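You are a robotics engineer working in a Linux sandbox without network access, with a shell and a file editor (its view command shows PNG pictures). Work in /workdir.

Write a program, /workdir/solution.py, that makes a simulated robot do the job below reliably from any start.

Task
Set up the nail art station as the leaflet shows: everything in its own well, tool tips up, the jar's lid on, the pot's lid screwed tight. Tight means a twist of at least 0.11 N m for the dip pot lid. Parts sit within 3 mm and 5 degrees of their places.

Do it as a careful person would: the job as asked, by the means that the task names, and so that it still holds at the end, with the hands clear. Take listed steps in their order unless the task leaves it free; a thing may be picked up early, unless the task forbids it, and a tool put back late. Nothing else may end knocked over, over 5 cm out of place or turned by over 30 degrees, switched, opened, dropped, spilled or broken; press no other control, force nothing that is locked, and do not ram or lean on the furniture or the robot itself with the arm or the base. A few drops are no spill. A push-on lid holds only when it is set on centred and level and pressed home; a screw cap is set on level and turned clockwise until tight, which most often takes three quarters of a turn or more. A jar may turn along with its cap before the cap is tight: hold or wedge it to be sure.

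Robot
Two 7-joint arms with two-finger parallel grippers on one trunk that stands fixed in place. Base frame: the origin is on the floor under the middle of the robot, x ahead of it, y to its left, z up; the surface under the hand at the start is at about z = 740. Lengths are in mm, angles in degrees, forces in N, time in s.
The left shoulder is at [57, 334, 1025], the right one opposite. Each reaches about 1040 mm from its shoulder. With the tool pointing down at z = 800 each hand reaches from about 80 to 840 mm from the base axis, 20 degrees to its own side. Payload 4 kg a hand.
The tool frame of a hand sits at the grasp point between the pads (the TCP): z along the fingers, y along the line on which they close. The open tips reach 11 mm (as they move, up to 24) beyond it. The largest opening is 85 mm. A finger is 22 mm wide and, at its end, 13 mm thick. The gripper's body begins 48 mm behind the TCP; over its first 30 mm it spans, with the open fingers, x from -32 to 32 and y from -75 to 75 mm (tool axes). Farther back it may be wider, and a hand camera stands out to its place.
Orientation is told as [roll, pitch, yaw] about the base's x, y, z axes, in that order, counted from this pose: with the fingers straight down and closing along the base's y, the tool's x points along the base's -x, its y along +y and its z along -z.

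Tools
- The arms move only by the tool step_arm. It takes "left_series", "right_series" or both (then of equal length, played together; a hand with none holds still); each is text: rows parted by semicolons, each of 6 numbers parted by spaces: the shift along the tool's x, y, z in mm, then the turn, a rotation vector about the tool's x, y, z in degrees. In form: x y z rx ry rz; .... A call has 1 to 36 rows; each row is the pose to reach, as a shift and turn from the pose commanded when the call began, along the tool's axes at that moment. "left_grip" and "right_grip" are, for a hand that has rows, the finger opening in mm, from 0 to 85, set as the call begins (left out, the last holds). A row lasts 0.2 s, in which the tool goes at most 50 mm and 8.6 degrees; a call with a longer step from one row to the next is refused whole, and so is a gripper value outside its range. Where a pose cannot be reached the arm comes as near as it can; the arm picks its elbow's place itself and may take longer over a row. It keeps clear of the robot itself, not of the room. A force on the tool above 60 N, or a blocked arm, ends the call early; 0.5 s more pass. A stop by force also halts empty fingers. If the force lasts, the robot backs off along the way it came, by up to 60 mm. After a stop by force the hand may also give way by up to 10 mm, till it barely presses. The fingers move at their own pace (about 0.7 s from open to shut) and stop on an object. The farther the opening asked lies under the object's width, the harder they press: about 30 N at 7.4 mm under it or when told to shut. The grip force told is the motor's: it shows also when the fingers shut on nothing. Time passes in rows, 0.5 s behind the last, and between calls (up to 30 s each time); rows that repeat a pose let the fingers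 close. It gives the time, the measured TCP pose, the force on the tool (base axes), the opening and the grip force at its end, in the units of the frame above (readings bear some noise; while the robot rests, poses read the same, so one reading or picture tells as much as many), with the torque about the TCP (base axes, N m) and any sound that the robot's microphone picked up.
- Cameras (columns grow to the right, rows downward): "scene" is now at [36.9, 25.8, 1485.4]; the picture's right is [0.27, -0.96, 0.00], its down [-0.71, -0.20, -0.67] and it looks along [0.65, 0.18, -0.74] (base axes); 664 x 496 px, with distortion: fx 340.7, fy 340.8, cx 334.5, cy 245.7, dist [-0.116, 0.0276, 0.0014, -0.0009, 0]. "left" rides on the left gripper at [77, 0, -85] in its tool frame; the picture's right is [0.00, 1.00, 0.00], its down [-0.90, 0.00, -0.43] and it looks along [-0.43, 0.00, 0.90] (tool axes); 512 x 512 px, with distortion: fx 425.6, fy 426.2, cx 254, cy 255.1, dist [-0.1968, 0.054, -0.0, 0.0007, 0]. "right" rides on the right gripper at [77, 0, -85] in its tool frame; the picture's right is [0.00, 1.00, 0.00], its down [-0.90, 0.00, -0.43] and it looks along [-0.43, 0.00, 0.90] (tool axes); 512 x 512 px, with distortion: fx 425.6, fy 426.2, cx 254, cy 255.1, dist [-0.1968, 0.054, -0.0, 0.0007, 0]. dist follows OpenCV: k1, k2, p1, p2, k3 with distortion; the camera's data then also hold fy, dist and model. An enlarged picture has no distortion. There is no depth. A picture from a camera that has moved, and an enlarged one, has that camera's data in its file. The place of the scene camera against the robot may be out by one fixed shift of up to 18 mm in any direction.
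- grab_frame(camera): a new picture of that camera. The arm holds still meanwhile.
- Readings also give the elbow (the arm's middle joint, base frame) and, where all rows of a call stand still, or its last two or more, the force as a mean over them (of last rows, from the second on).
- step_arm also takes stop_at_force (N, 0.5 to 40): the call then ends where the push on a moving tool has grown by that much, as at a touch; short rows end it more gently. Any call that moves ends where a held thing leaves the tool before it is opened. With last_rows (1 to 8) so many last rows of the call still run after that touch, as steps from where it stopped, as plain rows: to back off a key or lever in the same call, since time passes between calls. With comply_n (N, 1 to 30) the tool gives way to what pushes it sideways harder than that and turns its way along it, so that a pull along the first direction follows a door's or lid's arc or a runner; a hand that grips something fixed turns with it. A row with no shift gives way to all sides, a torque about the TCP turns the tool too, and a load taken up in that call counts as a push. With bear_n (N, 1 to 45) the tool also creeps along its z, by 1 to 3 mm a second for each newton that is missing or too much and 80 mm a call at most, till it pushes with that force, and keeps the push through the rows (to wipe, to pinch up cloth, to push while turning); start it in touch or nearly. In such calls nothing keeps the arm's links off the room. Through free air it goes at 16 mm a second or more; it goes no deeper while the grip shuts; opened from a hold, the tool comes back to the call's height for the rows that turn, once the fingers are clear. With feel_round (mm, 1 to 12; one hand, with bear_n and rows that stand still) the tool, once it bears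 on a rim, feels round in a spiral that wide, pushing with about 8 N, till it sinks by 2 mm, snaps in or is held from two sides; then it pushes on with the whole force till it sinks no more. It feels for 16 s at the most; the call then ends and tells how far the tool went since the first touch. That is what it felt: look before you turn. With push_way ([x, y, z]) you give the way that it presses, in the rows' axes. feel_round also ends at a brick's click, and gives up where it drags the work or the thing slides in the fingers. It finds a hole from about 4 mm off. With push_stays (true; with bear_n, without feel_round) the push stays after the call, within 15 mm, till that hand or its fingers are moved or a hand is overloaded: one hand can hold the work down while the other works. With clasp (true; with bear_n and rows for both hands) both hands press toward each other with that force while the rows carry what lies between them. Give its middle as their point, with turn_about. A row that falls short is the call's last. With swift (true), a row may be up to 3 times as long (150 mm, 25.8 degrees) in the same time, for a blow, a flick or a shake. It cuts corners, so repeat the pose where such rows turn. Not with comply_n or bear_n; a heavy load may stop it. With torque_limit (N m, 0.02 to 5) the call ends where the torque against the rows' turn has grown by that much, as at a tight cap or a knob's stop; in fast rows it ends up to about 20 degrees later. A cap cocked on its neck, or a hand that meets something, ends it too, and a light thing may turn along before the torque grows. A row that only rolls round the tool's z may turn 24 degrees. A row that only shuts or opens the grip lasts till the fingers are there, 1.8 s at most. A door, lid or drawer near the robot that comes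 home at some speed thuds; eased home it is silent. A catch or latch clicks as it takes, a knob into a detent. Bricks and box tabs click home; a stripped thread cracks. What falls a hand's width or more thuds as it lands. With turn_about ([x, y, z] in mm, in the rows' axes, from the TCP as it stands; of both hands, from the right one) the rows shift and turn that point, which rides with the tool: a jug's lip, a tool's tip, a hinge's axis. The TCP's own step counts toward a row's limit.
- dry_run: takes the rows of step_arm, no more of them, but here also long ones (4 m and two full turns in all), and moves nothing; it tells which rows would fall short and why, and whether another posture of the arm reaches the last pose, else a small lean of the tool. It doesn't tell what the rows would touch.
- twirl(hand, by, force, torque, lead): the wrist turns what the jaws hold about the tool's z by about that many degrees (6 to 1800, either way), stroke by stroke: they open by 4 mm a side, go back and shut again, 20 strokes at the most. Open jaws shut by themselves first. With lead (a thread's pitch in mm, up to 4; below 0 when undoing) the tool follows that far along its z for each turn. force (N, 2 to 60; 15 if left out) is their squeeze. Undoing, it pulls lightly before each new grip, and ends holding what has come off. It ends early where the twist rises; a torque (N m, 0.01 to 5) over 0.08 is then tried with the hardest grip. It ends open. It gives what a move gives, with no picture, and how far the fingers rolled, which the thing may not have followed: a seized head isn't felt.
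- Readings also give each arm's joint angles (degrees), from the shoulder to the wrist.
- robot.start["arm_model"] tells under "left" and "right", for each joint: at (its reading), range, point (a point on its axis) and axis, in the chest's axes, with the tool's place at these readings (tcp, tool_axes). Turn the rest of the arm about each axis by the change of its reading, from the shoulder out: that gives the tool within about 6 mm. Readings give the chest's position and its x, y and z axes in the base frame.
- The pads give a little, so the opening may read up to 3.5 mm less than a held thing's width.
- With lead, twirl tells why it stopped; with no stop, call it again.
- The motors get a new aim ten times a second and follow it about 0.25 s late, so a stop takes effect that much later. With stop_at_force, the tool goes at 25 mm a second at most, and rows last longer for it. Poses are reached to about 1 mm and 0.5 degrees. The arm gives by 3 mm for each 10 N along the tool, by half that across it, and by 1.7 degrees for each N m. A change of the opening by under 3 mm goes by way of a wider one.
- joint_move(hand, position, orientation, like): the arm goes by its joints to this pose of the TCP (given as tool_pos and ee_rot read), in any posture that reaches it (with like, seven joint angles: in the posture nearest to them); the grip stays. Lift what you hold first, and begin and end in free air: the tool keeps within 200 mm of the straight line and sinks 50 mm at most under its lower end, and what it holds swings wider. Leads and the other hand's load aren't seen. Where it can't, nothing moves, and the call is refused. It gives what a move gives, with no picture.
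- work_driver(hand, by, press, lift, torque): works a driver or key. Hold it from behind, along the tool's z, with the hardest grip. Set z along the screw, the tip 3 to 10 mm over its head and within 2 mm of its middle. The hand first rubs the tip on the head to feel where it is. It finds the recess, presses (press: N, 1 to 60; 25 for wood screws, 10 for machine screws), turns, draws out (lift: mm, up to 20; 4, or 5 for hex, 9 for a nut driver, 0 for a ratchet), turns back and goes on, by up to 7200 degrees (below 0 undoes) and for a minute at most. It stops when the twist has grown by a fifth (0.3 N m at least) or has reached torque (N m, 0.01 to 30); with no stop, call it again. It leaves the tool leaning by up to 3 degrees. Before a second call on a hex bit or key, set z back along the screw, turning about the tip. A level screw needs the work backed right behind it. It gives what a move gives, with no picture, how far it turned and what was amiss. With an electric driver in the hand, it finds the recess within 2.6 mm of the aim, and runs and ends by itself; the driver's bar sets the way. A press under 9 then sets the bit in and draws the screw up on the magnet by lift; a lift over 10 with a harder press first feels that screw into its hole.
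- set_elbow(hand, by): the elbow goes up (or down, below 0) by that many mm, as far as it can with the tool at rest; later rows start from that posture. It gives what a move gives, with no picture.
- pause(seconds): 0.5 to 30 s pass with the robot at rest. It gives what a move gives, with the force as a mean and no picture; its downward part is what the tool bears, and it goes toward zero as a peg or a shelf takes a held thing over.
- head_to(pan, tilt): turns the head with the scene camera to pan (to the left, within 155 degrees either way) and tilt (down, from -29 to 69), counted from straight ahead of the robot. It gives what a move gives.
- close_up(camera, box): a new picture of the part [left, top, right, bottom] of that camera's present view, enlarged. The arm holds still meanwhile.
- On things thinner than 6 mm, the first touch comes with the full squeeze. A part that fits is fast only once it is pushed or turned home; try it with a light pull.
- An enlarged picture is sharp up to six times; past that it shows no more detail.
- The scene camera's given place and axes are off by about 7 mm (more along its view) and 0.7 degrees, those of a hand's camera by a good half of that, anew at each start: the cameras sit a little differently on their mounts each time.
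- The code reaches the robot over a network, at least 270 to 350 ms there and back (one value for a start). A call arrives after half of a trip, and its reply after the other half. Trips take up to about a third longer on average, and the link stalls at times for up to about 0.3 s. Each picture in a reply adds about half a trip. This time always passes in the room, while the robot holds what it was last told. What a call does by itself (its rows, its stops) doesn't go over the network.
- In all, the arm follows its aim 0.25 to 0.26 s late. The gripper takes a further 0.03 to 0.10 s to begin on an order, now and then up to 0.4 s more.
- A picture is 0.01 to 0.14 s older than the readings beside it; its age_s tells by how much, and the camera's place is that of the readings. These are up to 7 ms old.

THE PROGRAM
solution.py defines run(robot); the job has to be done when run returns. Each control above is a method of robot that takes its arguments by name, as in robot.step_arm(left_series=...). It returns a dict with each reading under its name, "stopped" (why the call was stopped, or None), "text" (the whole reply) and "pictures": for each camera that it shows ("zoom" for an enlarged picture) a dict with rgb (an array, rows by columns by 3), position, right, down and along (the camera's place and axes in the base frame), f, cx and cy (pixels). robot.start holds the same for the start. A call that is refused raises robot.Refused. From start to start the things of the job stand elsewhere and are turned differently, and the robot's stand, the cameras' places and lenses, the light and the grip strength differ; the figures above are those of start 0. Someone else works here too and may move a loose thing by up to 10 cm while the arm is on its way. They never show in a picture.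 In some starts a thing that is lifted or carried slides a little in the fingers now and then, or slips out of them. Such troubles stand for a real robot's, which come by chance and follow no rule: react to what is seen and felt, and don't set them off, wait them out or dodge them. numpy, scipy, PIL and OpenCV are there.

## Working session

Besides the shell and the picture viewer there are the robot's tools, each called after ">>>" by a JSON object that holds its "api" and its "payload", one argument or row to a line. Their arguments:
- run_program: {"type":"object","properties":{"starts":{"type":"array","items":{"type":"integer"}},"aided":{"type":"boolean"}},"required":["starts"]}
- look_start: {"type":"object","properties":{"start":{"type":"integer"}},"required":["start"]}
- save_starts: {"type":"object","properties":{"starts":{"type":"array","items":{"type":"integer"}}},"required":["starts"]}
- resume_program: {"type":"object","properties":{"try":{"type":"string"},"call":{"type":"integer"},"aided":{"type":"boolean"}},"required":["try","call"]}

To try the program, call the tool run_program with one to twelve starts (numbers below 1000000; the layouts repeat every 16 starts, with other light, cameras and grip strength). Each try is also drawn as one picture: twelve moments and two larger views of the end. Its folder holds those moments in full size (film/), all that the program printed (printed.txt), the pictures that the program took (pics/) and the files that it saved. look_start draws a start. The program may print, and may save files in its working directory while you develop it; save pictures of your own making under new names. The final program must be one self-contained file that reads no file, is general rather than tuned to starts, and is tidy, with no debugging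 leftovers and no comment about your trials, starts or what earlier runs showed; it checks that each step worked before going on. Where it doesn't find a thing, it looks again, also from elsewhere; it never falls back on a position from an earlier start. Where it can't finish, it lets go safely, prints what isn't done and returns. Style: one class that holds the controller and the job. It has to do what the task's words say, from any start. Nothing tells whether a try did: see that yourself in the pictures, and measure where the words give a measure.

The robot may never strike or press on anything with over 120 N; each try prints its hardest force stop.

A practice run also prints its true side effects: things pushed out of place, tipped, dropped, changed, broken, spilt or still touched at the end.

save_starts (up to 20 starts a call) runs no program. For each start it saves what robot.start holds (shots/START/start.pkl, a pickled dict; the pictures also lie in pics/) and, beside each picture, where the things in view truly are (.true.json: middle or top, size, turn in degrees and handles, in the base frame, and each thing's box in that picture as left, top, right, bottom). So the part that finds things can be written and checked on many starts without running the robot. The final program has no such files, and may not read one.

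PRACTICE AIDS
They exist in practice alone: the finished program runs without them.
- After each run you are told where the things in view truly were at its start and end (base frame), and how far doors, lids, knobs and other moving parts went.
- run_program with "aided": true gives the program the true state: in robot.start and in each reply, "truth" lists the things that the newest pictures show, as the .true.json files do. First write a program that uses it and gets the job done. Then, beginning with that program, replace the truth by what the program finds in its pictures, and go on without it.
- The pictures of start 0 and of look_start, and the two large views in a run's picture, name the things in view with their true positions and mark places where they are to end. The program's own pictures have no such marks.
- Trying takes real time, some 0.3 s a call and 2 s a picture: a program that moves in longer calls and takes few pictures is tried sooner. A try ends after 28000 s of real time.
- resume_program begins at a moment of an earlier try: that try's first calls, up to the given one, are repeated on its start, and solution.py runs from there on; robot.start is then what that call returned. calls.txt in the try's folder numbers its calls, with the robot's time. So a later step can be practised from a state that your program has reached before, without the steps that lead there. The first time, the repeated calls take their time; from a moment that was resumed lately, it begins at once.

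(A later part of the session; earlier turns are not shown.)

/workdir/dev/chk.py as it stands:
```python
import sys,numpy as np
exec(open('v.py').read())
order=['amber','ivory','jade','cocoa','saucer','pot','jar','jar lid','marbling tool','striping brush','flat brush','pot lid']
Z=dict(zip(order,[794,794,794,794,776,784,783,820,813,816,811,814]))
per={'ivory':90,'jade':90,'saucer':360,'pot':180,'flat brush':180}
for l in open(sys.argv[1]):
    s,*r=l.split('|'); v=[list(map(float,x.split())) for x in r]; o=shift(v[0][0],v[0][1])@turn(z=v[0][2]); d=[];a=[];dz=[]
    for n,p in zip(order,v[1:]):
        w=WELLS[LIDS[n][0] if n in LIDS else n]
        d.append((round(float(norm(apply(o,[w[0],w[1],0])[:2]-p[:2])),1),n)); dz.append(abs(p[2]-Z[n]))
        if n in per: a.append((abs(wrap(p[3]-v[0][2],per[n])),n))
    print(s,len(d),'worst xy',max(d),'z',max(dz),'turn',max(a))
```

>>> {"api": "run_program", "payload": {
  "starts": [216,232,159,160,161,162,164,213,174,179,171,172]
}}

```text
start 216: the program ran to its end; ended at 896 s after 391 calls; force stops 0; side effects: none; picture: runs/048_start216/film.png
truly, at the start (base frame, mm): desk organiser middle [517.0, 100.0, 757.0], turned 0.0 degrees; amber polish bottle middle [383.0, -105.0, 778.0], turned 163.0 degrees; ivory polish bottle middle [567.0, -58.0, 778.0], turned 36.0 degrees; jade polish bottle middle [652.0, -161.0, 778.0], turned -123.0 degrees; cocoa polish bottle middle [505.0, -233.0, 778.0], turned 92.0 degrees; mixing saucer middle [486.0, -158.0, 749.0], turned 24.0 degrees; dip pot middle [682.0, 277.0, 772.0], turned 38.0 degrees; wipes jar middle [852.0, 305.0, 769.0], turned 9.0 degrees; wipes jar lid middle [582.0, 403.0, 755.0], turned 10.0 degrees; marbling tool middle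 [429.0, 305.0, 758.0], turned -85.0 degrees; striping brush middle [436.0, 266.0, 758.0], turned -85.0 degrees; flat brush middle [423.0, 345.0, 758.0], turned -85.0 degrees; dip pot lid middle [612.0, -258.0, 747.0], turned 119.0 degrees; brush rest middle [417.0, 304.0, 749.0], turned -85.0 degrees; teal mailer right inner wall middle [493.0, 504.0, 741.0], turned to -0.0 degrees (shut 90.0, open 0.0); teal mailer right wall top middle [493.0, 535.0, 741.0], turned to -0.0 degrees (shut 90.0, open 0.0)
truly, at the end (base frame, mm): desk organiser middle [517.0, 100.0, 757.0], turned 0.0 degrees; amber polish bottle middle [399.0, 58.0, 794.0], turned 178.0 degrees; ivory polish bottle middle [453.0, 58.0, 794.0], turned -2.0 degrees; jade polish bottle middle [504.0, 59.0, 794.0], turned 179.0 degrees; cocoa polish bottle middle [558.0, 58.0, 794.0], turned 136.0 degrees; mixing saucer middle [625.0, 60.0, 776.0], turned 0.0 degrees; dip pot middle [406.0, 140.0, 784.0], turned -1.0 degrees; wipes jar middle [485.0, 140.0, 783.0], turned 99.0 degrees; wipes jar lid middle [485.0, 139.0, 820.0], turned -19.0 degrees; marbling tool middle [557.0, 145.0, 813.0], turned -15.0 degrees; striping brush middle [596.0, 145.0, 816.0], turned -15.0 degrees; flat brush middle [637.0, 145.0, 811.0], turned -2.0 degrees; dip pot lid middle [406.0, 140.0, 814.0], turned 27.0 degrees; wrist rest middle [433.0, -520.0, 757.0], turned -92.0 degrees; teal mailer right outer wall middle [493.0, 565.0, 741.0], turned to -0.0 degrees (shut 90.0, open 0.0); teal mailer right front ear middle [415.0, 574.0, 741.0], turned to -0.0 degrees (shut 90.0, open 0.0)
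truly, parts that move: teal mailer right inner wall turns from 90 (shut) to 0 (open) degrees: -0 at the start, -0 to -0 on the way, -0 at the end; teal mailer right wall top turns from 90 (shut) to 0 (open) degrees: -0 at the start, -0 to -0 on the way, -0 at the end; teal mailer right outer wall turns from 90 (shut) to 0 (open) degrees: -0 at the start, -0 to -0 on the way, -0 at the end; teal mailer right front ear turns from 90 (shut) to 0 (open) degrees: -0 at the start, -0 to -0 on the way, -0 at the end; teal mailer right back ear turns from 90 (shut) to 0 (open) degrees: 0 at the start, 0 to 0 on the way, 0 at the end
Could not put away (pot) - it was moved
The station is set up.

start 232: the program ran to its end; ended at 924 s after 379 calls; force stops 0; side effects: none; picture: runs/048_start232/film.png
truly, at the start (base frame, mm): desk organiser middle [517.0, 100.0, 757.0], turned 0.0 degrees; amber polish bottle middle [383.0, -105.0, 778.0], turned 163.0 degrees; ivory polish bottle middle [567.0, -58.0, 778.0], turned 36.0 degrees; jade polish bottle middle [652.0, -161.0, 778.0], turned -123.0 degrees; cocoa polish bottle middle [505.0, -233.0, 778.0], turned 92.0 degrees; mixing saucer middle [486.0, -158.0, 749.0], turned 24.0 degrees; dip pot middle [682.0, 277.0, 772.0], turned 38.0 degrees; wipes jar middle [852.0, 305.0, 769.0], turned 9.0 degrees; wipes jar lid middle [582.0, 403.0, 755.0], turned 10.0 degrees; marbling tool middle [429.0, 305.0, 758.0], turned -85.0 degrees; striping brush middle [436.0, 266.0, 758.0], turned -85.0 degrees; flat brush middle [423.0, 345.0, 758.0], turned -85.0 degrees; dip pot lid middle [612.0, -258.0, 747.0], turned 119.0 degrees; brush rest middle [417.0, 304.0, 749.0], turned -85.0 degrees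; teal mailer right inner wall middle [493.0, 504.0, 741.0], turned to -0.0 degrees (shut 90.0, open 0.0); teal mailer right wall top middle [493.0, 535.0, 741.0], turned to -0.0 degrees (shut 90.0, open 0.0)
truly, at the end (base frame, mm): desk organiser middle [517.0, 100.0, 757.0], turned 0.0 degrees; amber polish bottle middle [399.0, 59.0, 794.0], turned 179.0 degrees; ivory polish bottle middle [454.0, 58.0, 794.0], turned 0.0 degrees; jade polish bottle middle [504.0, 58.0, 794.0], turned 179.0 degrees; cocoa polish bottle middle [557.0, 59.0, 794.0], turned 137.0 degrees; mixing saucer middle [624.0, 61.0, 776.0], turned 0.0 degrees; dip pot middle [407.0, 139.0, 784.0], turned 0.0 degrees; wipes jar middle [485.0, 140.0, 783.0], turned 145.0 degrees; wipes jar lid middle [485.0, 140.0, 820.0], turned -19.0 degrees; marbling tool middle [556.0, 145.0, 813.0], turned 0.0 degrees; striping brush middle [597.0, 145.0, 816.0], turned -16.0 degrees; flat brush middle [637.0, 145.0, 811.0], turned -1.0 degrees; dip pot lid middle [407.0, 139.0, 814.0], turned -16.0 degrees; wrist rest middle [433.0, -520.0, 757.0], turned -92.0 degrees; teal mailer right outer wall middle [493.0, 565.0, 741.0], turned to -0.0 degrees (shut 90.0, open 0.0); teal mailer right wall top middle [493.0, 535.0, 741.0], turned to -0.0 degrees (shut 90.0, open 0.0)
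truly, parts that move: teal mailer right inner wall turns from 90 (shut) to 0 (open) degrees: -0 at the start, -0 to -0 on the way, -0 at the end; teal mailer right wall top turns from 90 (shut) to 0 (open) degrees: -0 at the start, -0 to -0 on the way, -0 at the end; teal mailer right outer wall turns from 90 (shut) to 0 (open) degrees: -0 at the start, -0 to -0 on the way, -0 at the end; teal mailer right front ear turns from 90 (shut) to 0 (open) degrees: -0 at the start, -0 to -0 on the way, -0 at the end; teal mailer right back ear turns from 90 (shut) to 0 (open) degrees: 0 at the start, 0 to 0 on the way, 0 at the end
The station is set up.

start 159: the program ran to its end; ended at 896 s after 369 calls; force stops 0; side effects: none; picture: runs/048_start159/film.png
truly, at the start (base frame, mm): desk organiser middle [508.0, -1.0, 757.0], turned -94.0 degrees; amber polish bottle middle [690.0, -89.0, 778.0], turned -85.0 degrees; ivory polish bottle middle [529.0, -218.0, 778.0], turned 102.0 degrees; jade polish bottle middle [542.0, -361.0, 778.0], turned 149.0 degrees; cocoa polish bottle middle [371.0, 41.0, 778.0], turned -107.0 degrees; mixing saucer middle [617.0, -271.0, 749.0], turned -124.0 degrees; dip pot middle [624.0, 238.0, 772.0], turned 35.0 degrees; wipes jar middle [643.0, 325.0, 769.0], turned -36.0 degrees; wipes jar lid middle [679.0, -4.0, 755.0], turned 8.0 degrees; marbling tool middle [472.0, 248.0, 758.0], turned -98.0 degrees; striping brush middle [469.0, 208.0, 758.0], turned -98.0 degrees; flat brush middle [476.0, 288.0, 758.0], turned -98.0 degrees; dip pot lid middle [411.0, -224.0, 747.0], turned 134.0 degrees; brush rest middle [460.0, 250.0, 749.0], turned -98.0 degrees; teal mailer right inner wall middle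 [493.0, 454.0, 741.0], turned to -0.0 degrees (shut 90.0, open 0.0); pleated filter middle [548.0, -515.0, 750.0], turned -94.0 degrees
truly, at the end (base frame, mm): desk organiser middle [508.0, -1.0, 757.0], turned -94.0 degrees; amber polish bottle middle [475.0, 119.0, 794.0], turned -76.0 degrees; ivory polish bottle middle [470.0, 67.0, 794.0], turned 176.0 degrees; jade polish bottle middle [466.0, 15.0, 794.0], turned -94.0 degrees; cocoa polish bottle middle [464.0, -38.0, 794.0], turned -111.0 degrees; mixing saucer middle [461.0, -106.0, 776.0], turned -94.0 degrees; dip pot middle [555.0, 106.0, 784.0], turned -94.0 degrees; wipes jar middle [551.0, 28.0, 783.0], turned -102.0 degrees; wipes jar lid middle [550.0, 29.0, 820.0], turned 16.0 degrees; marbling tool middle [550.0, -44.0, 813.0], turned -94.0 degrees; striping brush middle [547.0, -84.0, 816.0], turned -109.0 degrees; flat brush middle [545.0, -124.0, 811.0], turned -94.0 degrees; dip pot lid middle [555.0, 106.0, 814.0], turned -19.0 degrees; wrist rest middle [433.0, -570.0, 757.0], turned -92.0 degrees; teal mailer right outer wall middle [493.0, 515.0, 741.0], turned to -0.0 degrees (shut 90.0, open 0.0); teal mailer right front ear middle [415.0, 524.0, 741.0], turned to -0.0 degrees (shut 90.0, open 0.0)
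truly, parts that move: teal mailer right inner wall turns from 90 (shut) to 0 (open) degrees: -0 at the start, -0 to -0 on the way, -0 at the end; teal mailer right outer wall turns from 90 (shut) to 0 (open) degrees: -0 at the start, -0 to -0 on the way, -0 at the end; teal mailer right front ear turns from 90 (shut) to 0 (open) degrees: -0 at the start, -0 to -0 on the way, -0 at the end; teal mailer right lid wing turns from 90 (shut) to 0 (open) degrees: 0 at the start, 0 to 0 on the way, 0 at the end; teal mailer right wall top turns from 90 (shut) to 0 (open) degrees: -0 at the start, -0 to -0 on the way, -0 at the end
The station is set up.

start 160: the program ran to its end; ended at 937 s after 390 calls; force stops 0; side effects: none; picture: runs/048_start160/film.png
truly, at the start (base frame, mm): desk organiser middle [557.0, 99.0, 757.0], turned -100.0 degrees; amber polish bottle middle [722.0, -94.0, 778.0], turned -38.0 degrees; ivory polish bottle middle [535.0, -231.0, 778.0], turned 176.0 degrees; jade polish bottle middle [463.0, -186.0, 778.0], turned -52.0 degrees; cocoa polish bottle middle [477.0, -115.0, 778.0], turned 53.0 degrees; mixing saucer middle [598.0, -145.0, 749.0], turned 79.0 degrees; dip pot middle [745.0, 239.0, 772.0], turned 168.0 degrees; wipes jar middle [694.0, 526.0, 769.0], turned 154.0 degrees; wipes jar lid middle [743.0, 114.0, 755.0], turned -135.0 degrees; marbling tool middle [618.0, 350.0, 758.0], turned -98.0 degrees; striping brush middle [615.0, 310.0, 758.0], turned -98.0 degrees; flat brush middle [622.0, 390.0, 758.0], turned -98.0 degrees; dip pot lid middle [704.0, -207.0, 747.0], turned 166.0 degrees; pleated filter middle [598.0, -415.0, 750.0], turned -94.0 degrees; wrist rest middle [483.0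, -470.0, 757.0], turned -92.0 degrees; brush rest middle [606.0, 352.0, 749.0], turned -98.0 degrees
truly, at the end (base frame, mm): desk organiser middle [557.0, 99.0, 757.0], turned -100.0 degrees; amber polish bottle middle [538.0, 223.0, 794.0], turned -5.0 degrees; ivory polish bottle middle [528.0, 170.0, 794.0], turned 170.0 degrees; jade polish bottle middle [518.0, 117.0, 794.0], turned -11.0 degrees; cocoa polish bottle middle [509.0, 68.0, 794.0], turned 58.0 degrees; mixing saucer middle [499.0, 0.0, 776.0], turned -100.0 degrees; dip pot middle [616.0, 200.0, 784.0], turned 79.0 degrees; wipes jar middle [602.0, 124.0, 783.0], turned 129.0 degrees; wipes jar lid middle [603.0, 123.0, 820.0], turned -130.0 degrees; marbling tool middle [594.0, 51.0, 813.0], turned -101.0 degrees; striping brush middle [586.0, 11.0, 816.0], turned -116.0 degrees; flat brush middle [580.0, -27.0, 811.0], turned -100.0 degrees; dip pot lid middle [616.0, 200.0, 814.0], turned 21.0 degrees; wrist rest middle [483.0, -470.0, 757.0], turned -92.0 degrees; teal mailer right front ear middle [465.0, 624.0, 741.0], turned to -0.0 degrees (shut 90.0, open 0.0); teal mailer right inner wall middle [543.0, 554.0, 741.0], turned to -0.0 degrees (shut 90.0, open 0.0)
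truly, parts that move: teal mailer right front ear turns from 90 (shut) to 0 (open) degrees: -0 at the start, -0 to -0 on the way, -0 at the end; teal mailer right inner wall turns from 90 (shut) to 0 (open) degrees: -0 at the start, -0 to -0 on the way, -0 at the end; teal mailer right wall top turns from 90 (shut) to 0 (open) degrees: -0 at the start, -0 to -0 on the way, -0 at the end; teal mailer right lid wing turns from 90 (shut) to 0 (open) degrees: 0 at the start, 0 to 0 on the way, 0 at the end; teal mailer right back ear turns from 90 (shut) to 0 (open) degrees: 0 at the start, 0 to 0 on the way, 0 at the end
The station is set up.

start 161: the program ran to its end; ended at 843 s after 359 calls; force stops 0; side effects: none; picture: runs/048_start161/film.png
truly, at the start (base frame, mm): desk organiser middle [459.0, 51.0, 757.0], turned -85.0 degrees; amber polish bottle middle [448.0, -176.0, 778.0], turned -53.0 degrees; ivory polish bottle middle [623.0, -73.0, 778.0], turned 147.0 degrees; jade polish bottle middle [334.0, -141.0, 778.0], turned -125.0 degrees; cocoa polish bottle middle [631.0, -165.0, 778.0], turned 76.0 degrees; mixing saucer middle [582.0, -281.0, 749.0], turned 25.0 degrees; dip pot middle [626.0, 231.0, 772.0], turned 42.0 degrees; wipes jar middle [347.0, 449.0, 769.0], turned -177.0 degrees; wipes jar lid middle [559.0, 383.0, 755.0], turned 81.0 degrees; marbling tool middle [442.0, 321.0, 758.0], turned -74.0 degrees; striping brush middle [456.0, 283.0, 758.0], turned -74.0 degrees; flat brush middle [429.0, 359.0, 758.0], turned -74.0 degrees; dip pot lid middle [378.0, -253.0, 747.0], turned 118.0 degrees; brush rest middle [430.0, 318.0, 749.0], turned -74.0 degrees; teal mailer right inner wall middle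 [443.0, 505.0, 741.0], turned to -0.0 degrees (shut 90.0, open 0.0); teal mailer right wall top middle [443.0, 535.0, 741.0], turned to -0.0 degrees (shut 90.0, open 0.0)
truly, at the end (base frame, mm): desk organiser middle [459.0, 51.0, 757.0], turned -85.0 degrees; amber polish bottle middle [407.0, 166.0, 794.0], turned -34.0 degrees; ivory polish bottle middle [412.0, 112.0, 794.0], turned -175.0 degrees; jade polish bottle middle [417.0, 60.0, 794.0], turned -85.0 degrees; cocoa polish bottle middle [421.0, 9.0, 794.0], turned 125.0 degrees; mixing saucer middle [429.0, -60.0, 776.0], turned -85.0 degrees; dip pot middle [490.0, 164.0, 784.0], turned -86.0 degrees; wipes jar middle [496.0, 87.0, 783.0], turned 157.0 degrees; wipes jar lid middle [497.0, 87.0, 820.0], turned 71.0 degrees; marbling tool middle [507.0, 16.0, 813.0], turned -84.0 degrees; striping brush middle [510.0, -24.0, 816.0], turned -100.0 degrees; flat brush middle [514.0, -64.0, 811.0], turned -85.0 degrees; dip pot lid middle [490.0, 164.0, 814.0], turned -42.0 degrees; wrist rest middle [383.0, -520.0, 757.0], turned -92.0 degrees; pleated filter middle [498.0, -580.0, 750.0], turned -85.0 degrees; teal mailer right outer wall middle [443.0, 565.0, 741.0], turned to -0.0 degrees (shut 90.0, open 0.0)
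truly, parts that move: teal mailer right inner wall turns from 90 (shut) to 0 (open) degrees: -0 at the start, -0 to -0 on the way, -0 at the end; teal mailer right wall top turns from 90 (shut) to 0 (open) degrees: -0 at the start, -0 to -0 on the way, -0 at the end; teal mailer right outer wall turns from 90 (shut) to 0 (open) degrees: -0 at the start, -0 to -0 on the way, -0 at the end; teal mailer right front ear turns from 90 (shut) to 0 (open) degrees: -0 at the start, -0 to -0 on the way, -0 at the end
The station is set up.

start 162: the program ran to its end; ended at 869 s after 346 calls; force stops 0; side effects: none; picture: runs/048_start162/film.png
truly, at the start (base frame, mm): desk organiser middle [504.0, 8.0, 757.0], turned -91.0 degrees; amber polish bottle middle [755.0, -181.0, 778.0], turned -176.0 degrees; ivory polish bottle middle [531.0, -251.0, 778.0], turned -155.0 degrees; jade polish bottle middle [716.0, -257.0, 778.0], turned 152.0 degrees; cocoa polish bottle middle [528.0, -191.0, 778.0], turned -170.0 degrees; mixing saucer middle [708.0, -59.0, 749.0], turned -42.0 degrees; dip pot middle [654.0, 153.0, 772.0], turned -94.0 degrees; wipes jar middle [676.0, 407.0, 769.0], turned -99.0 degrees; wipes jar lid middle [511.0, 414.0, 755.0], turned 14.0 degrees; marbling tool middle [582.0, 293.0, 758.0], turned -57.0 degrees; striping brush middle [607.0, 261.0, 758.0], turned -57.0 degrees; flat brush middle [559.0, 326.0, 758.0], turned -57.0 degrees; dip pot lid middle [452.0, -235.0, 747.0], turned 98.0 degrees; brush rest middle [572.0, 286.0, 749.0], turned -57.0 degrees; pleated filter middle [598.0, -465.0, 750.0], turned -94.0 degrees; wrist rest middle [483.0, -520.0, 757.0], turned -92.0 degrees
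truly, at the end (base frame, mm): desk organiser middle [504.0, 8.0, 757.0], turned -91.0 degrees; amber polish bottle middle [463.0, 128.0, 794.0], turned -116.0 degrees; ivory polish bottle middle [464.0, 73.0, 794.0], turned -92.0 degrees; jade polish bottle middle [464.0, 22.0, 794.0], turned -90.0 degrees; cocoa polish bottle middle [463.0, -31.0, 794.0], turned 174.0 degrees; mixing saucer middle [464.0, -99.0, 776.0], turned -91.0 degrees; dip pot middle [547.0, 118.0, 784.0], turned -91.0 degrees; wipes jar middle [546.0, 39.0, 783.0], turned -130.0 degrees; wipes jar lid middle [545.0, 38.0, 820.0], turned -16.0 degrees; marbling tool middle [549.0, -32.0, 813.0], turned -91.0 degrees; striping brush middle [548.0, -72.0, 816.0], turned -106.0 degrees; flat brush middle [548.0, -112.0, 811.0], turned -92.0 degrees; dip pot lid middle [547.0, 118.0, 814.0], turned -36.0 degrees; wrist rest middle [483.0, -520.0, 757.0], turned -92.0 degrees; teal mailer right front ear middle [465.0, 574.0, 741.0], turned to -0.0 degrees (shut 90.0, open 0.0); teal mailer right outer wall middle [543.0, 565.0, 741.0], turned to -0.0 degrees (shut 90.0, open 0.0)
truly, parts that move: teal mailer right front ear turns from 90 (shut) to 0 (open) degrees: -0 at the start, -0 to -0 on the way, -0 at the end; teal mailer right outer wall turns from 90 (shut) to 0 (open) degrees: -0 at the start, -0 to -0 on the way, -0 at the end; teal mailer right wall top turns from 90 (shut) to 0 (open) degrees: -0 at the start, -0 to -0 on the way, -0 at the end; teal mailer right inner wall turns from 90 (shut) to 0 (open) degrees: -0 at the start, -0 to -0 on the way, -0 at the end; teal mailer right back ear turns from 90 (shut) to 0 (open) degrees: 0 at the start, 0 to 0 on the way, 0 at the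 end; teal mailer right lid wing turns from 90 (shut) to 0 (open) degrees: 0 at the start, 0 to 0 on the way, 0 at the end
Could not put away (saucer) - it was moved
The station is set up.

start 164: the program ran to its end; ended at 884 s after 378 calls; force stops 0; side effects: none; picture: runs/048_start164/film.png
truly, at the start (base frame, mm): desk organiser middle [443.0, 171.0, 757.0], turned -91.0 degrees; amber polish bottle middle [534.0, -34.0, 778.0], turned -23.0 degrees; ivory polish bottle middle [591.0, 233.0, 778.0], turned -29.0 degrees; jade polish bottle middle [490.0, -189.0, 778.0], turned 67.0 degrees; cocoa polish bottle middle [361.0, -179.0, 778.0], turned 176.0 degrees; mixing saucer middle [574.0, -146.0, 749.0], turned 36.0 degrees; dip pot middle [547.0, 513.0, 772.0], turned 9.0 degrees; wipes jar middle [698.0, 423.0, 769.0], turned 165.0 degrees; wipes jar lid middle [591.0, 45.0, 755.0], turned 27.0 degrees; marbling tool middle [505.0, 407.0, 758.0], turned -73.0 degrees; striping brush middle [520.0, 369.0, 758.0], turned -73.0 degrees; flat brush middle [492.0, 444.0, 758.0], turned -73.0 degrees; dip pot lid middle [611.0, 165.0, 747.0], turned 162.0 degrees; brush rest middle [494.0, 403.0, 749.0], turned -73.0 degrees; teal mailer right inner wall middle [443.0, 605.0, 741.0], turned to -0.0 degrees (shut 90.0, open 0.0); teal mailer right wall top middle [443.0, 635.0, 741.0], turned to -0.0 degrees (shut 90.0, open 0.0)
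truly, at the end (base frame, mm): desk organiser middle [443.0, 171.0, 757.0], turned -91.0 degrees; amber polish bottle middle [405.0, 290.0, 794.0], turned -24.0 degrees; ivory polish bottle middle [403.0, 235.0, 794.0], turned -92.0 degrees; jade polish bottle middle [401.0, 185.0, 794.0], turned 89.0 degrees; cocoa polish bottle middle [400.0, 132.0, 794.0], turned -140.0 degrees; mixing saucer middle [400.0, 65.0, 776.0], turned -91.0 degrees; dip pot middle [485.0, 280.0, 784.0], turned -91.0 degrees; wipes jar middle [483.0, 202.0, 783.0], turned 149.0 degrees; wipes jar lid middle [484.0, 202.0, 820.0], turned 57.0 degrees; marbling tool middle [487.0, 130.0, 813.0], turned -121.0 degrees; striping brush middle [486.0, 90.0, 816.0], turned -107.0 degrees; flat brush middle [485.0, 49.0, 811.0], turned -91.0 degrees; dip pot lid middle [485.0, 280.0, 814.0], turned 26.0 degrees; dust collector case middle [433.0, -670.0, 780.0], turned -90.0 degrees; teal mailer right inner wall middle [443.0, 605.0, 741.0], turned to -0.0 degrees (shut 90.0, open 0.0); pleated filter middle [498.0, -480.0, 750.0], turned -85.0 degrees
truly, parts that move: teal mailer right inner wall turns from 90 (shut) to 0 (open) degrees: -0 at the start, -0 to -0 on the way, -0 at the end; teal mailer right wall top turns from 90 (shut) to 0 (open) degrees: -0 at the start, -0 to -0 on the way, -0 at the end; teal mailer right outer wall turns from 90 (shut) to 0 (open) degrees: -0 at the start, -0 to -0 on the way, -0 at the end; teal mailer right lid wing turns from 90 (shut) to 0 (open) degrees: 0 at the start, 0 to 0 on the way, 0 at the end
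The station is set up.

start 213: the program ran to its end; ended at 903 s after 386 calls; force stops 0; side effects: none; picture: runs/048_start213/film.png
truly, at the start (base frame, mm): desk organiser middle [382.0, -7.0, 757.0], turned -82.0 degrees; amber polish bottle middle [372.0, -246.0, 778.0], turned 5.0 degrees; ivory polish bottle middle [459.0, -223.0, 778.0], turned -91.0 degrees; jade polish bottle middle [383.0, -309.0, 778.0], turned 145.0 degrees; cocoa polish bottle middle [551.0, -95.0, 778.0], turned 157.0 degrees; mixing saucer middle [535.0, -171.0, 749.0], turned 105.0 degrees; dip pot middle [355.0, 418.0, 772.0], turned -51.0 degrees; wipes jar middle [525.0, 417.0, 769.0], turned 57.0 degrees; wipes jar lid middle [716.0, 223.0, 755.0], turned 53.0 degrees; marbling tool middle [452.0, 284.0, 758.0], turned -121.0 degrees; striping brush middle [434.0, 249.0, 758.0], turned -121.0 degrees; flat brush middle [471.0, 320.0, 758.0], turned -121.0 degrees; dip pot lid middle [555.0, 39.0, 747.0], turned -154.0 degrees; brush rest middle [442.0, 291.0, 749.0], turned -121.0 degrees; teal mailer right inner wall middle [393.0, 505.0, 741.0], turned to -0.0 degrees (shut 90.0, open 0.0); teal mailer right wall top middle [393.0, 535.0, 741.0], turned to -0.0 degrees (shut 90.0, open 0.0)
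truly, at the end (base frame, mm): desk organiser middle [382.0, -7.0, 757.0], turned -82.0 degrees; amber polish bottle middle [323.0, 103.0, 794.0], turned 44.0 degrees; ivory polish bottle middle [332.0, 51.0, 794.0], turned 9.0 degrees; jade polish bottle middle [339.0, 0.0, 794.0], turned -173.0 degrees; cocoa polish bottle middle [347.0, -52.0, 794.0], turned 151.0 degrees; mixing saucer middle [357.0, -119.0, 776.0], turned -82.0 degrees; dip pot middle [406.0, 109.0, 784.0], turned -81.0 degrees; wipes jar middle [417.0, 31.0, 783.0], turned 21.0 degrees; wipes jar lid middle [417.0, 31.0, 820.0], turned 62.0 degrees; marbling tool middle [431.0, -40.0, 813.0], turned -112.0 degrees; striping brush middle [438.0, -79.0, 816.0], turned -98.0 degrees; flat brush middle [443.0, -119.0, 811.0], turned -82.0 degrees; dip pot lid middle [406.0, 109.0, 814.0], turned 19.0 degrees; pleated filter middle [448.0, -580.0, 750.0], turned -85.0 degrees; teal mailer right back ear middle [471.0, 574.0, 741.0], turned to 0.0 degrees (shut 90.0, open 0.0); teal mailer right outer wall middle [393.0, 565.0, 741.0], turned to -0.0 degrees (shut 90.0, open 0.0)
truly, parts that move: teal mailer right inner wall turns from 90 (shut) to 0 (open) degrees: -0 at the start, -0 to -0 on the way, -0 at the end; teal mailer right wall top turns from 90 (shut) to 0 (open) degrees: -0 at the start, -0 to -0 on the way, -0 at the end; teal mailer right back ear turns from 90 (shut) to 0 (open) degrees: 0 at the start, 0 to 0 on the way, 0 at the end; teal mailer right outer wall turns from 90 (shut) to 0 (open) degrees: -0 at the start, -0 to -0 on the way, -0 at the end; teal mailer right lid wing turns from 90 (shut) to 0 (open) degrees: 0 at the start, 0 to 0 on the way, 0 at the end
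Could not put away (jar lid) - it was moved
The station is set up.

start 174: the program ran to its end; ended at 998 s after 400 calls; force stops 0; side effects: none; picture: runs/048_start174/film.png
truly, at the start (base frame, mm): desk organiser middle [598.0, 140.0, 757.0], turned -90.0 degrees; amber polish bottle middle [465.0, 42.0, 778.0], turned 136.0 degrees; ivory polish bottle middle [592.0, -138.0, 778.0], turned 167.0 degrees; jade polish bottle middle [600.0, -72.0, 778.0], turned -99.0 degrees; cocoa polish bottle middle [717.0, 119.0, 778.0], turned -94.0 degrees; mixing saucer middle [670.0, -68.0, 749.0], turned 28.0 degrees; dip pot middle [780.0, 201.0, 772.0], turned 153.0 degrees; wipes jar middle [673.0, 522.0, 769.0], turned 157.0 degrees; wipes jar lid middle [783.0, 329.0, 755.0], turned 115.0 degrees; marbling tool middle [546.0, 414.0, 758.0], turned -88.0 degrees; striping brush middle [551.0, 374.0, 758.0], turned -88.0 degrees; flat brush middle [544.0, 454.0, 758.0], turned -88.0 degrees; dip pot lid middle [672.0, -179.0, 747.0], turned 120.0 degrees; brush rest middle [534.0, 414.0, 749.0], turned -88.0 degrees; teal mailer right inner wall middle [593.0, 604.0, 741.0], turned to -0.0 degrees (shut 90.0, open 0.0)
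truly, at the end (base frame, mm): desk organiser middle [598.0, 140.0, 757.0], turned -90.0 degrees; amber polish bottle middle [556.0, 259.0, 794.0], turned 91.0 degrees; ivory polish bottle middle [557.0, 204.0, 794.0], turned -90.0 degrees; jade polish bottle middle [556.0, 152.0, 794.0], turned -180.0 degrees; cocoa polish bottle middle [556.0, 101.0, 794.0], turned -108.0 degrees; mixing saucer middle [558.0, 33.0, 776.0], turned -90.0 degrees; dip pot middle [637.0, 250.0, 784.0], turned 89.0 degrees; wipes jar middle [638.0, 171.0, 783.0], turned 143.0 degrees; wipes jar lid middle [639.0, 171.0, 820.0], turned 117.0 degrees; marbling tool middle [643.0, 100.0, 813.0], turned -61.0 degrees; striping brush middle [643.0, 60.0, 816.0], turned -75.0 degrees; flat brush middle [643.0, 20.0, 811.0], turned -90.0 degrees; dip pot lid middle [637.0, 250.0, 814.0], turned -16.0 degrees; dust collector case middle [583.0, -670.0, 780.0], turned -90.0 degrees; teal mailer right front ear middle [515.0, 674.0, 741.0], turned to -0.0 degrees (shut 90.0, open 0.0); wrist rest middle [533.0, -420.0, 757.0], turned -92.0 degrees
truly, parts that move: teal mailer right inner wall turns from 90 (shut) to 0 (open) degrees: -0 at the start, -0 to -0 on the way, -0 at the end; teal mailer right front ear turns from 90 (shut) to 0 (open) degrees: -0 at the start, -0 to -0 on the way, -0 at the end; teal mailer right wall top turns from 90 (shut) to 0 (open) degrees: -0 at the start, -0 to -0 on the way, -0 at the end; teal mailer right back ear turns from 90 (shut) to 0 (open) degrees: 0 at the start, 0 to 0 on the way, 0 at the end
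The station is set up.

start 179: the program ran to its end; ended at 909 s after 364 calls; force stops 0; side effects: none; picture: runs/048_start179/film.png
truly, at the start (base frame, mm): desk organiser middle [394.0, -4.0, 757.0], turned -95.0 degrees; amber polish bottle middle [377.0, -233.0, 778.0], turned -26.0 degrees; ivory polish bottle middle [632.0, -244.0, 778.0], turned 57.0 degrees; jade polish bottle middle [304.0, -255.0, 778.0], turned -116.0 degrees; cocoa polish bottle middle [452.0, -204.0, 778.0], turned -144.0 degrees; mixing saucer middle [528.0, -270.0, 749.0], turned 107.0 degrees; dip pot middle [547.0, 21.0, 772.0], turned 134.0 degrees; wipes jar middle [592.0, 351.0, 769.0], turned -135.0 degrees; wipes jar lid middle [575.0, 196.0, 755.0], turned -127.0 degrees; marbling tool middle [405.0, 296.0, 758.0], turned -58.0 degrees; striping brush middle [429.0, 264.0, 758.0], turned -58.0 degrees; flat brush middle [382.0, 329.0, 758.0], turned -58.0 degrees; dip pot lid middle [707.0, -293.0, 747.0], turned 179.0 degrees; brush rest middle [395.0, 289.0, 749.0], turned -58.0 degrees; station leaflet middle [766.0, 69.0, 873.0], turned -92.0 degrees; pleated filter middle [448.0, -515.0, 750.0], turned -94.0 degrees
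truly, at the end (base frame, mm): desk organiser middle [394.0, -4.0, 757.0], turned -95.0 degrees; amber polish bottle middle [363.0, 116.0, 794.0], turned -1.0 degrees; ivory polish bottle middle [359.0, 64.0, 794.0], turned 175.0 degrees; jade polish bottle middle [354.0, 11.0, 794.0], turned 175.0 degrees; cocoa polish bottle middle [349.0, -39.0, 794.0], turned -133.0 degrees; mixing saucer middle [345.0, -108.0, 776.0], turned -96.0 degrees; dip pot middle [444.0, 102.0, 784.0], turned 86.0 degrees; wipes jar middle [438.0, 25.0, 783.0], turned -171.0 degrees; wipes jar lid middle [438.0, 25.0, 820.0], turned -134.0 degrees; marbling tool middle [436.0, -48.0, 813.0], turned -95.0 degrees; striping brush middle [433.0, -88.0, 816.0], turned -109.0 degrees; flat brush middle [429.0, -127.0, 811.0], turned -94.0 degrees; dip pot lid middle [444.0, 102.0, 814.0], turned 78.0 degrees; pleated filter middle [448.0, -515.0, 750.0], turned -94.0 degrees; teal mailer right back ear middle [471.0, 524.0, 741.0], turned to 0.0 degrees (shut 90.0, open 0.0); pleated filter middle [448.0, -630.0, 750.0], turned -85.0 degrees
truly, parts that move: teal mailer right back ear turns from 90 (shut) to 0 (open) degrees: 0 at the start, 0 to 0 on the way, 0 at the end; teal mailer back wall turns from 90 (shut) to 0 (open) degrees: -0 at the start, -0 to -0 on the way, -0 at the end; teal mailer right outer wall turns from 90 (shut) to 0 (open) degrees: -0 at the start, -0 to -0 on the way, -0 at the end; teal mailer right lid wing turns from 90 (shut) to 0 (open) degrees: 0 at the start, 0 to 0 on the way, 0 at the end; teal mailer right inner wall turns from 90 (shut) to 0 (open) degrees: -0 at the start, -0 to -0 on the way, -0 at the end; teal mailer right wall top turns from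 90 (shut) to 0 (open) degrees: -0 at the start, -0 to -0 on the way, -0 at the end
Could not put away (pot lid) - it was moved
The station is set up.

start 171: the program ran to its end; ended at 942 s after 398 calls; force stops 0; side effects: none; picture: runs/048_start171/film.png
truly, at the start (base frame, mm): desk organiser middle [488.0, -45.0, 757.0], turned -91.0 degrees; amber polish bottle middle [369.0, -193.0, 778.0], turned -173.0 degrees; ivory polish bottle middle [533.0, -431.0, 778.0], turned 168.0 degrees; jade polish bottle middle [421.0, -370.0, 778.0], turned 178.0 degrees; cocoa polish bottle middle [364.0, 15.0, 778.0], turned -90.0 degrees; mixing saucer middle [552.0, -309.0, 749.0], turned -48.0 degrees; dip pot middle [662.0, 151.0, 772.0], turned 51.0 degrees; wipes jar middle [616.0, 235.0, 769.0], turned 159.0 degrees; wipes jar lid middle [632.0, -204.0, 755.0], turned 127.0 degrees; marbling tool middle [473.0, 252.0, 758.0], turned -110.0 degrees; striping brush middle [462.0, 213.0, 758.0], turned -110.0 degrees; flat brush middle [485.0, 290.0, 758.0], turned -110.0 degrees; dip pot lid middle [464.0, -277.0, 747.0], turned 1.0 degrees; brush rest middle [462.0, 256.0, 749.0], turned -110.0 degrees; teal mailer right inner wall middle [493.0, 404.0, 741.0], turned to -0.0 degrees (shut 90.0, open 0.0)
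truly, at the end (base frame, mm): desk organiser middle [488.0, -45.0, 757.0], turned -91.0 degrees; amber polish bottle middle [448.0, 74.0, 794.0], turned -142.0 degrees; ivory polish bottle middle [447.0, 21.0, 794.0], turned -91.0 degrees; jade polish bottle middle [447.0, -31.0, 794.0], turned -90.0 degrees; cocoa polish bottle middle [446.0, -85.0, 794.0], turned -91.0 degrees; mixing saucer middle [446.0, -152.0, 776.0], turned -91.0 degrees; dip pot middle [529.0, 64.0, 784.0], turned -91.0 degrees; wipes jar middle [528.0, -14.0, 783.0], turned 128.0 degrees; wipes jar lid middle [528.0, -14.0, 820.0], turned 156.0 degrees; marbling tool middle [531.0, -86.0, 813.0], turned -92.0 degrees; striping brush middle [531.0, -126.0, 816.0], turned -107.0 degrees; flat brush middle [530.0, -166.0, 811.0], turned -93.0 degrees; dip pot lid middle [529.0, 64.0, 814.0], turned -150.0 degrees; wrist rest middle [433.0, -620.0, 757.0], turned -92.0 degrees; teal mailer middle [493.0, 580.0, 741.0], turned -90.0 degrees; teal mailer front wall middle [414.0, 580.0, 741.0], turned to 0.0 degrees (shut 90.0, open 0.0)
truly, parts that move: teal mailer right inner wall turns from 90 (shut) to 0 (open) degrees: -0 at the start, -0 to -0 on the way, -0 at the end; teal mailer front wall turns from 90 (shut) to 0 (open) degrees: 0 at the start, 0 to 0 on the way, 0 at the end; teal mailer right front ear turns from 90 (shut) to 0 (open) degrees: -0 at the start, -0 to -0 on the way, -0 at the end; teal mailer right wall top turns from 90 (shut) to 0 (open) degrees: -0 at the start, -0 to -0 on the way, -0 at the end
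The station is set up.

start 172: the program ran to its end; ended at 999 s after 408 calls; force stops 0; side effects: none; picture: runs/048_start172/film.png
truly, at the start (base frame, mm): desk organiser middle [522.0, 96.0, 757.0], turned -84.0 degrees; amber polish bottle middle [457.0, -156.0, 778.0], turned 74.0 degrees; ivory polish bottle middle [420.0, -243.0, 778.0], turned 159.0 degrees; jade polish bottle middle [620.0, -171.0, 778.0], turned 1.0 degrees; cocoa polish bottle middle [659.0, 42.0, 778.0], turned -119.0 degrees; mixing saucer middle [540.0, -133.0, 749.0], turned 96.0 degrees; dip pot middle [713.0, 210.0, 772.0], turned -145.0 degrees; wipes jar middle [709.0, 491.0, 769.0], turned -22.0 degrees; wipes jar lid middle [698.0, -111.0, 755.0], turned -134.0 degrees; marbling tool middle [528.0, 363.0, 758.0], turned -76.0 degrees; striping brush middle [541.0, 325.0, 758.0], turned -76.0 degrees; flat brush middle [517.0, 402.0, 758.0], turned -76.0 degrees; dip pot lid middle [825.0, -147.0, 747.0], turned 107.0 degrees; brush rest middle [517.0, 361.0, 749.0], turned -76.0 degrees; pleated filter middle [548.0, -415.0, 750.0], turned -94.0 degrees; teal mailer right inner wall middle [493.0, 554.0, 741.0], turned to -0.0 degrees (shut 90.0, open 0.0)
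truly, at the end (base frame, mm): desk organiser middle [522.0, 96.0, 757.0], turned -84.0 degrees; amber polish bottle middle [469.0, 209.0, 794.0], turned 50.0 degrees; ivory polish bottle middle [474.0, 156.0, 794.0], turned -174.0 degrees; jade polish bottle middle [479.0, 104.0, 794.0], turned 98.0 degrees; cocoa polish bottle middle [485.0, 51.0, 794.0], turned -158.0 degrees; mixing saucer middle [493.0, -15.0, 776.0], turned -85.0 degrees; dip pot middle [549.0, 209.0, 784.0], turned 97.0 degrees; wipes jar middle [558.0, 131.0, 783.0], turned -45.0 degrees; wipes jar lid middle [558.0, 132.0, 820.0], turned -129.0 degrees; marbling tool middle [571.0, 61.0, 813.0], turned -114.0 degrees; striping brush middle [575.0, 21.0, 816.0], turned -99.0 degrees; flat brush middle [579.0, -19.0, 811.0], turned -85.0 degrees; dip pot lid middle [549.0, 209.0, 814.0], turned -95.0 degrees; teal mailer right inner wall middle [493.0, 554.0, 741.0], turned to -0.0 degrees (shut 90.0, open 0.0); wrist rest middle [433.0, -470.0, 757.0], turned -92.0 degrees; teal mailer right wall top middle [493.0, 585.0, 741.0], turned to -0.0 degrees (shut 90.0, open 0.0)
truly, parts that move: teal mailer right inner wall turns from 90 (shut) to 0 (open) degrees: -0 at the start, -0 to -0 on the way, -0 at the end; teal mailer right wall top turns from 90 (shut) to 0 (open) degrees: -0 at the start, -0 to -0 on the way, -0 at the end; teal mailer right outer wall turns from 90 (shut) to 0 (open) degrees: -0 at the start, -0 to -0 on the way, -0 at the end; teal mailer right lid wing turns from 90 (shut) to 0 (open) degrees: 0 at the start, 0 to 0 on the way, 0 at the end; teal mailer right back ear turns from 90 (shut) to 0 (open) degrees: 0 at the start, 0 to 0 on the way, 0 at the end
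Could not put away (jar lid) - it was moved
The station is set up.
```

```bash
cd /workdir/dev; cat > e048.txt <<'E'
216|517 100 0|399 58 794 178|453 58 794 -2|504 59 794 179|558 58 794 136|625 60 776 0|406 140 784 -1|485 140 783 99|485 139 820 -19|557 145 813 -15|596 145 816 -15|637 145 811 -2|406 140 814 27
232|517 100 0|399 59 794 179|454 58 794 0|504 58 794 179|557 59 794 137|624 61 776 0|407 139 784 0|485 140 783 145|485 140 820 -19|556 145 813 0|597 145 816 -16|637 145 811 -1|407 139 814 -16
159|508 -1 -94|475 119 794 -76|470 67 794 176|466 15 794 -94|464 -38 794 -111|461 -106 776 -94|555 106 784 -94|551 28 783 -102|550 29 820 16|550 -44 813 -94|547 -84 816 -109|545 -124 811 -94|555 106 814 -19
160|557 99 -100|538 223 794 -5|528 170 794 170|518 117 794 -11|509 68 794 58|499 0 776 -100|616 200 784 79|602 124 783 129|603 123 820 -130|594 51 813 -101|586 11 816 -116|580 -27 811 -100|616 200 814 21
161|459 51 -85|407 166 794 -34|412 112 794 -175|417 60 794 -85|421 9 794 125|429 -60 776 -85|490 164 784 -86|496 87 783 157|497 87 820 71|507 16 813 -84|510 -24 816 -100|514 -64 811 -85|490 164 814 -42
162|504 8 -91|463 128 794 -116|464 73 794 -92|464 22 794 -90|463 -31 794 174|464 -99 776 -91|547 118 784 -91|546 39 783 -130|545 38 820 -16|549 -32 813 -91|548 -72 816 -106|548 -112 811 -92|547 118 814 -36
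164|443 171 -91|405 290 794 -24|403 235 794 -92|401 185 794 89|400 132 794 -140|400 65 776 -91|485 280 784 -91|483 202 783 149|484 202 820 57|487 130 813 -121|486 90 816 -107|485 49 811 -91|485 280 814 26
213|382 -7 -82|323 103 794 44|332 51 794 9|339 0 794 -173|347 -52 794 151|357 -119 776 -82|406 109 784 -81|417 31 783 21|417 31 820 62|431 -40 813 -112|438 -79 816 -98|443 -119 811 -82|406 109 814 19
174|598 140 -90|556 259 794 91|557 204 794 -90|556 152 794 -180|556 101 794 -108|558 33 776 -90|637 250 784 89|638 171 783 143|639 171 820 117|643 100 813 -61|643 60 816 -75|643 20 811 -90|637 250 814 -16
179|394 -4 -95|363 116 794 -1|359 64 794 175|354 11 794 175|349 -39 794 -133|345 -108 776 -96|444 102 784 86|438 25 783 -171|438 25 820 -134|436 -48 813 -95|433 -88 816 -109|429 -127 811 -94|444 102 814 78
171|488 -45 -91|448 74 794 -142|447 21 794 -91|447 -31 794 -90|446 -85 794 -91|446 -152 776 -91|529 64 784 -91|528 -14 783 128|528 -14 820 156|531 -86 813 -92|531 -126 816 -107|530 -166 811 -93|529 64 814 -150
172|522 96 -84|469 209 794 50|474 156 794 -174|479 104 794 98|485 51 794 -158|493 -15 776 -85|549 209 784 97|558 131 783 -45|558 132 820 -129|571 61 813 -114|575 21 816 -99|579 -19 811 -85|549 209 814 -95
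E
python3 chk.py e048.txt; python3 t61.py 048 /tmp/mv3.png; cmp ../solution.py final_048.py && echo same
```

```text
216 12 worst xy (1.5, 'cocoa') z 0.0 turn (2.0, 'ivory')
232 12 worst xy (1.5, 'ivory') z 0.0 turn (1.0, 'jade')
159 12 worst xy (1.6, 'jade') z 0.0 turn (0.0, 'saucer')
160 12 worst xy (2.4, 'striping brush') z 0.0 turn (1.0, 'pot')
161 12 worst xy (1.1, 'cocoa') z 0.0 turn (1.0, 'pot')
162 12 worst xy (2.0, 'amber') z 0.0 turn (1.0, 'jade')
164 12 worst xy (2.0, 'flat brush') z 0.0 turn (1.0, 'ivory')
213 12 worst xy (1.8, 'amber') z 0.0 turn (1.0, 'pot')
174 12 worst xy (1.4, 'pot lid') z 0.0 turn (1.0, 'pot')
179 12 worst xy (1.2, 'striping brush') z 0.0 turn (1.0, 'saucer')
171 12 worst xy (1.6, 'marbling tool') z 0.0 turn (2.0, 'flat brush')
172 12 worst xy (1.8, 'pot lid') z 0.0 turn (2.0, 'jade')
same
```

View /tmp/mv3.png

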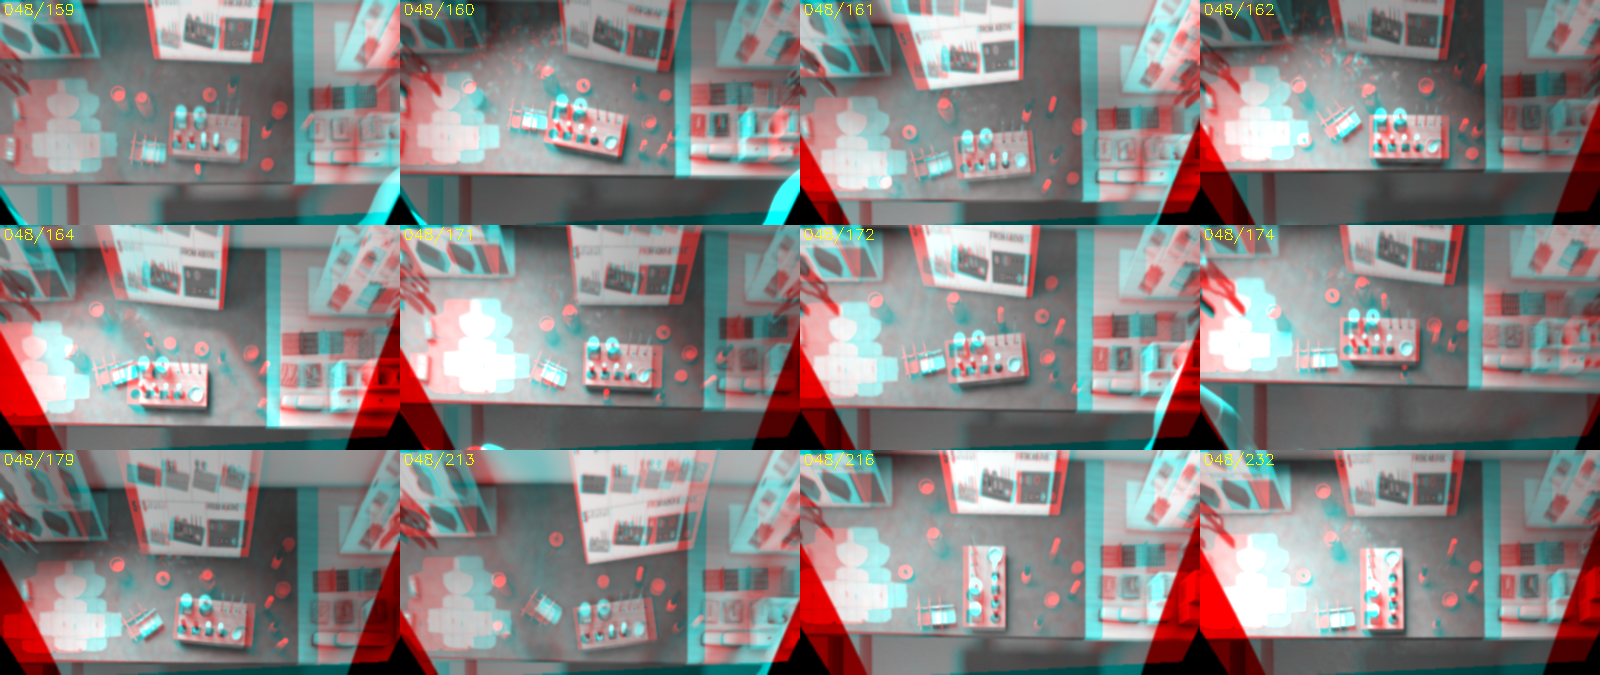

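View /workdir/runs/048_start213/film.png

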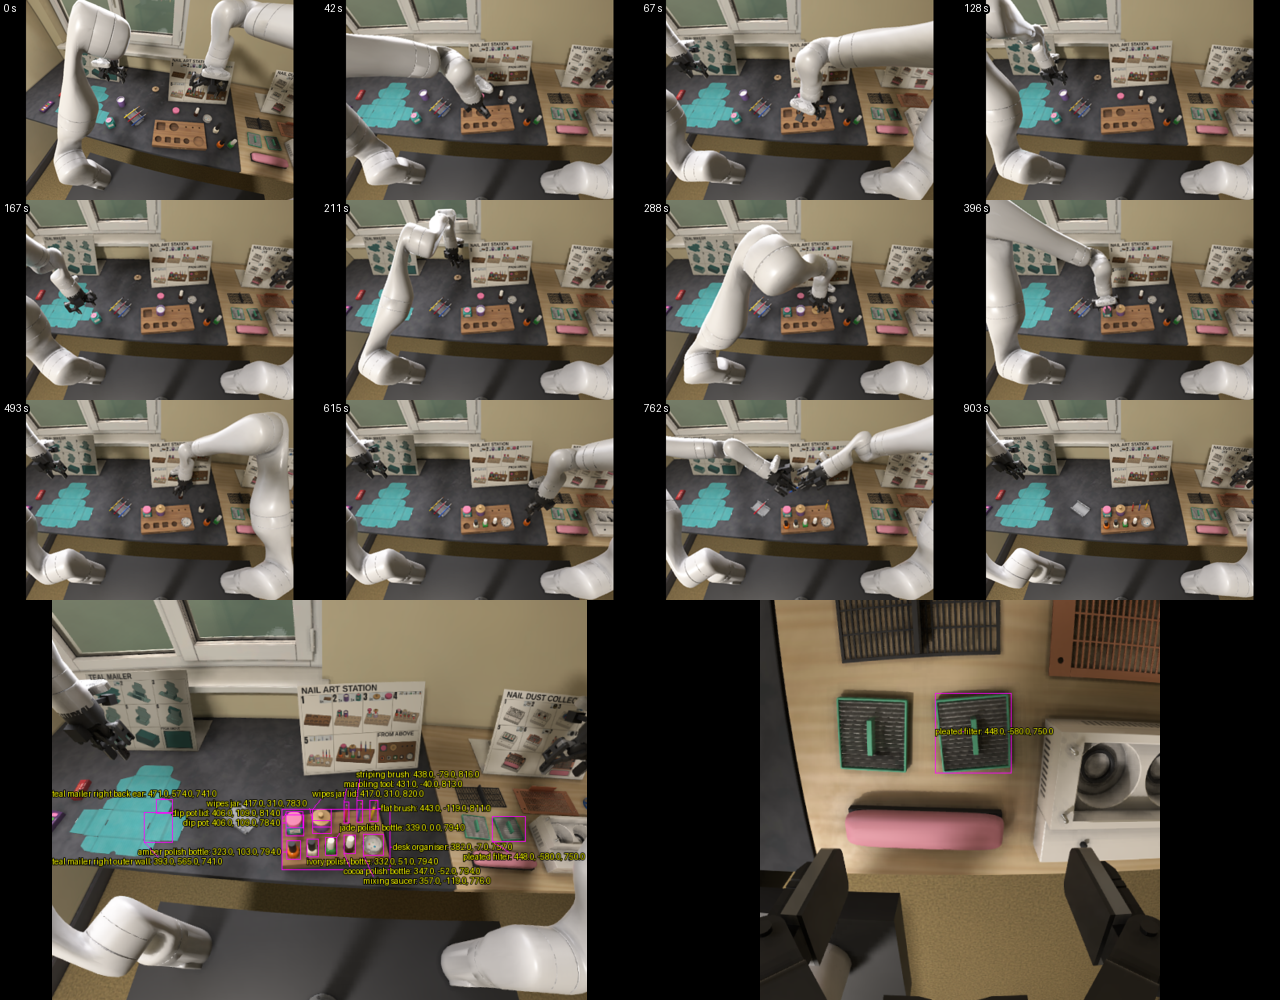

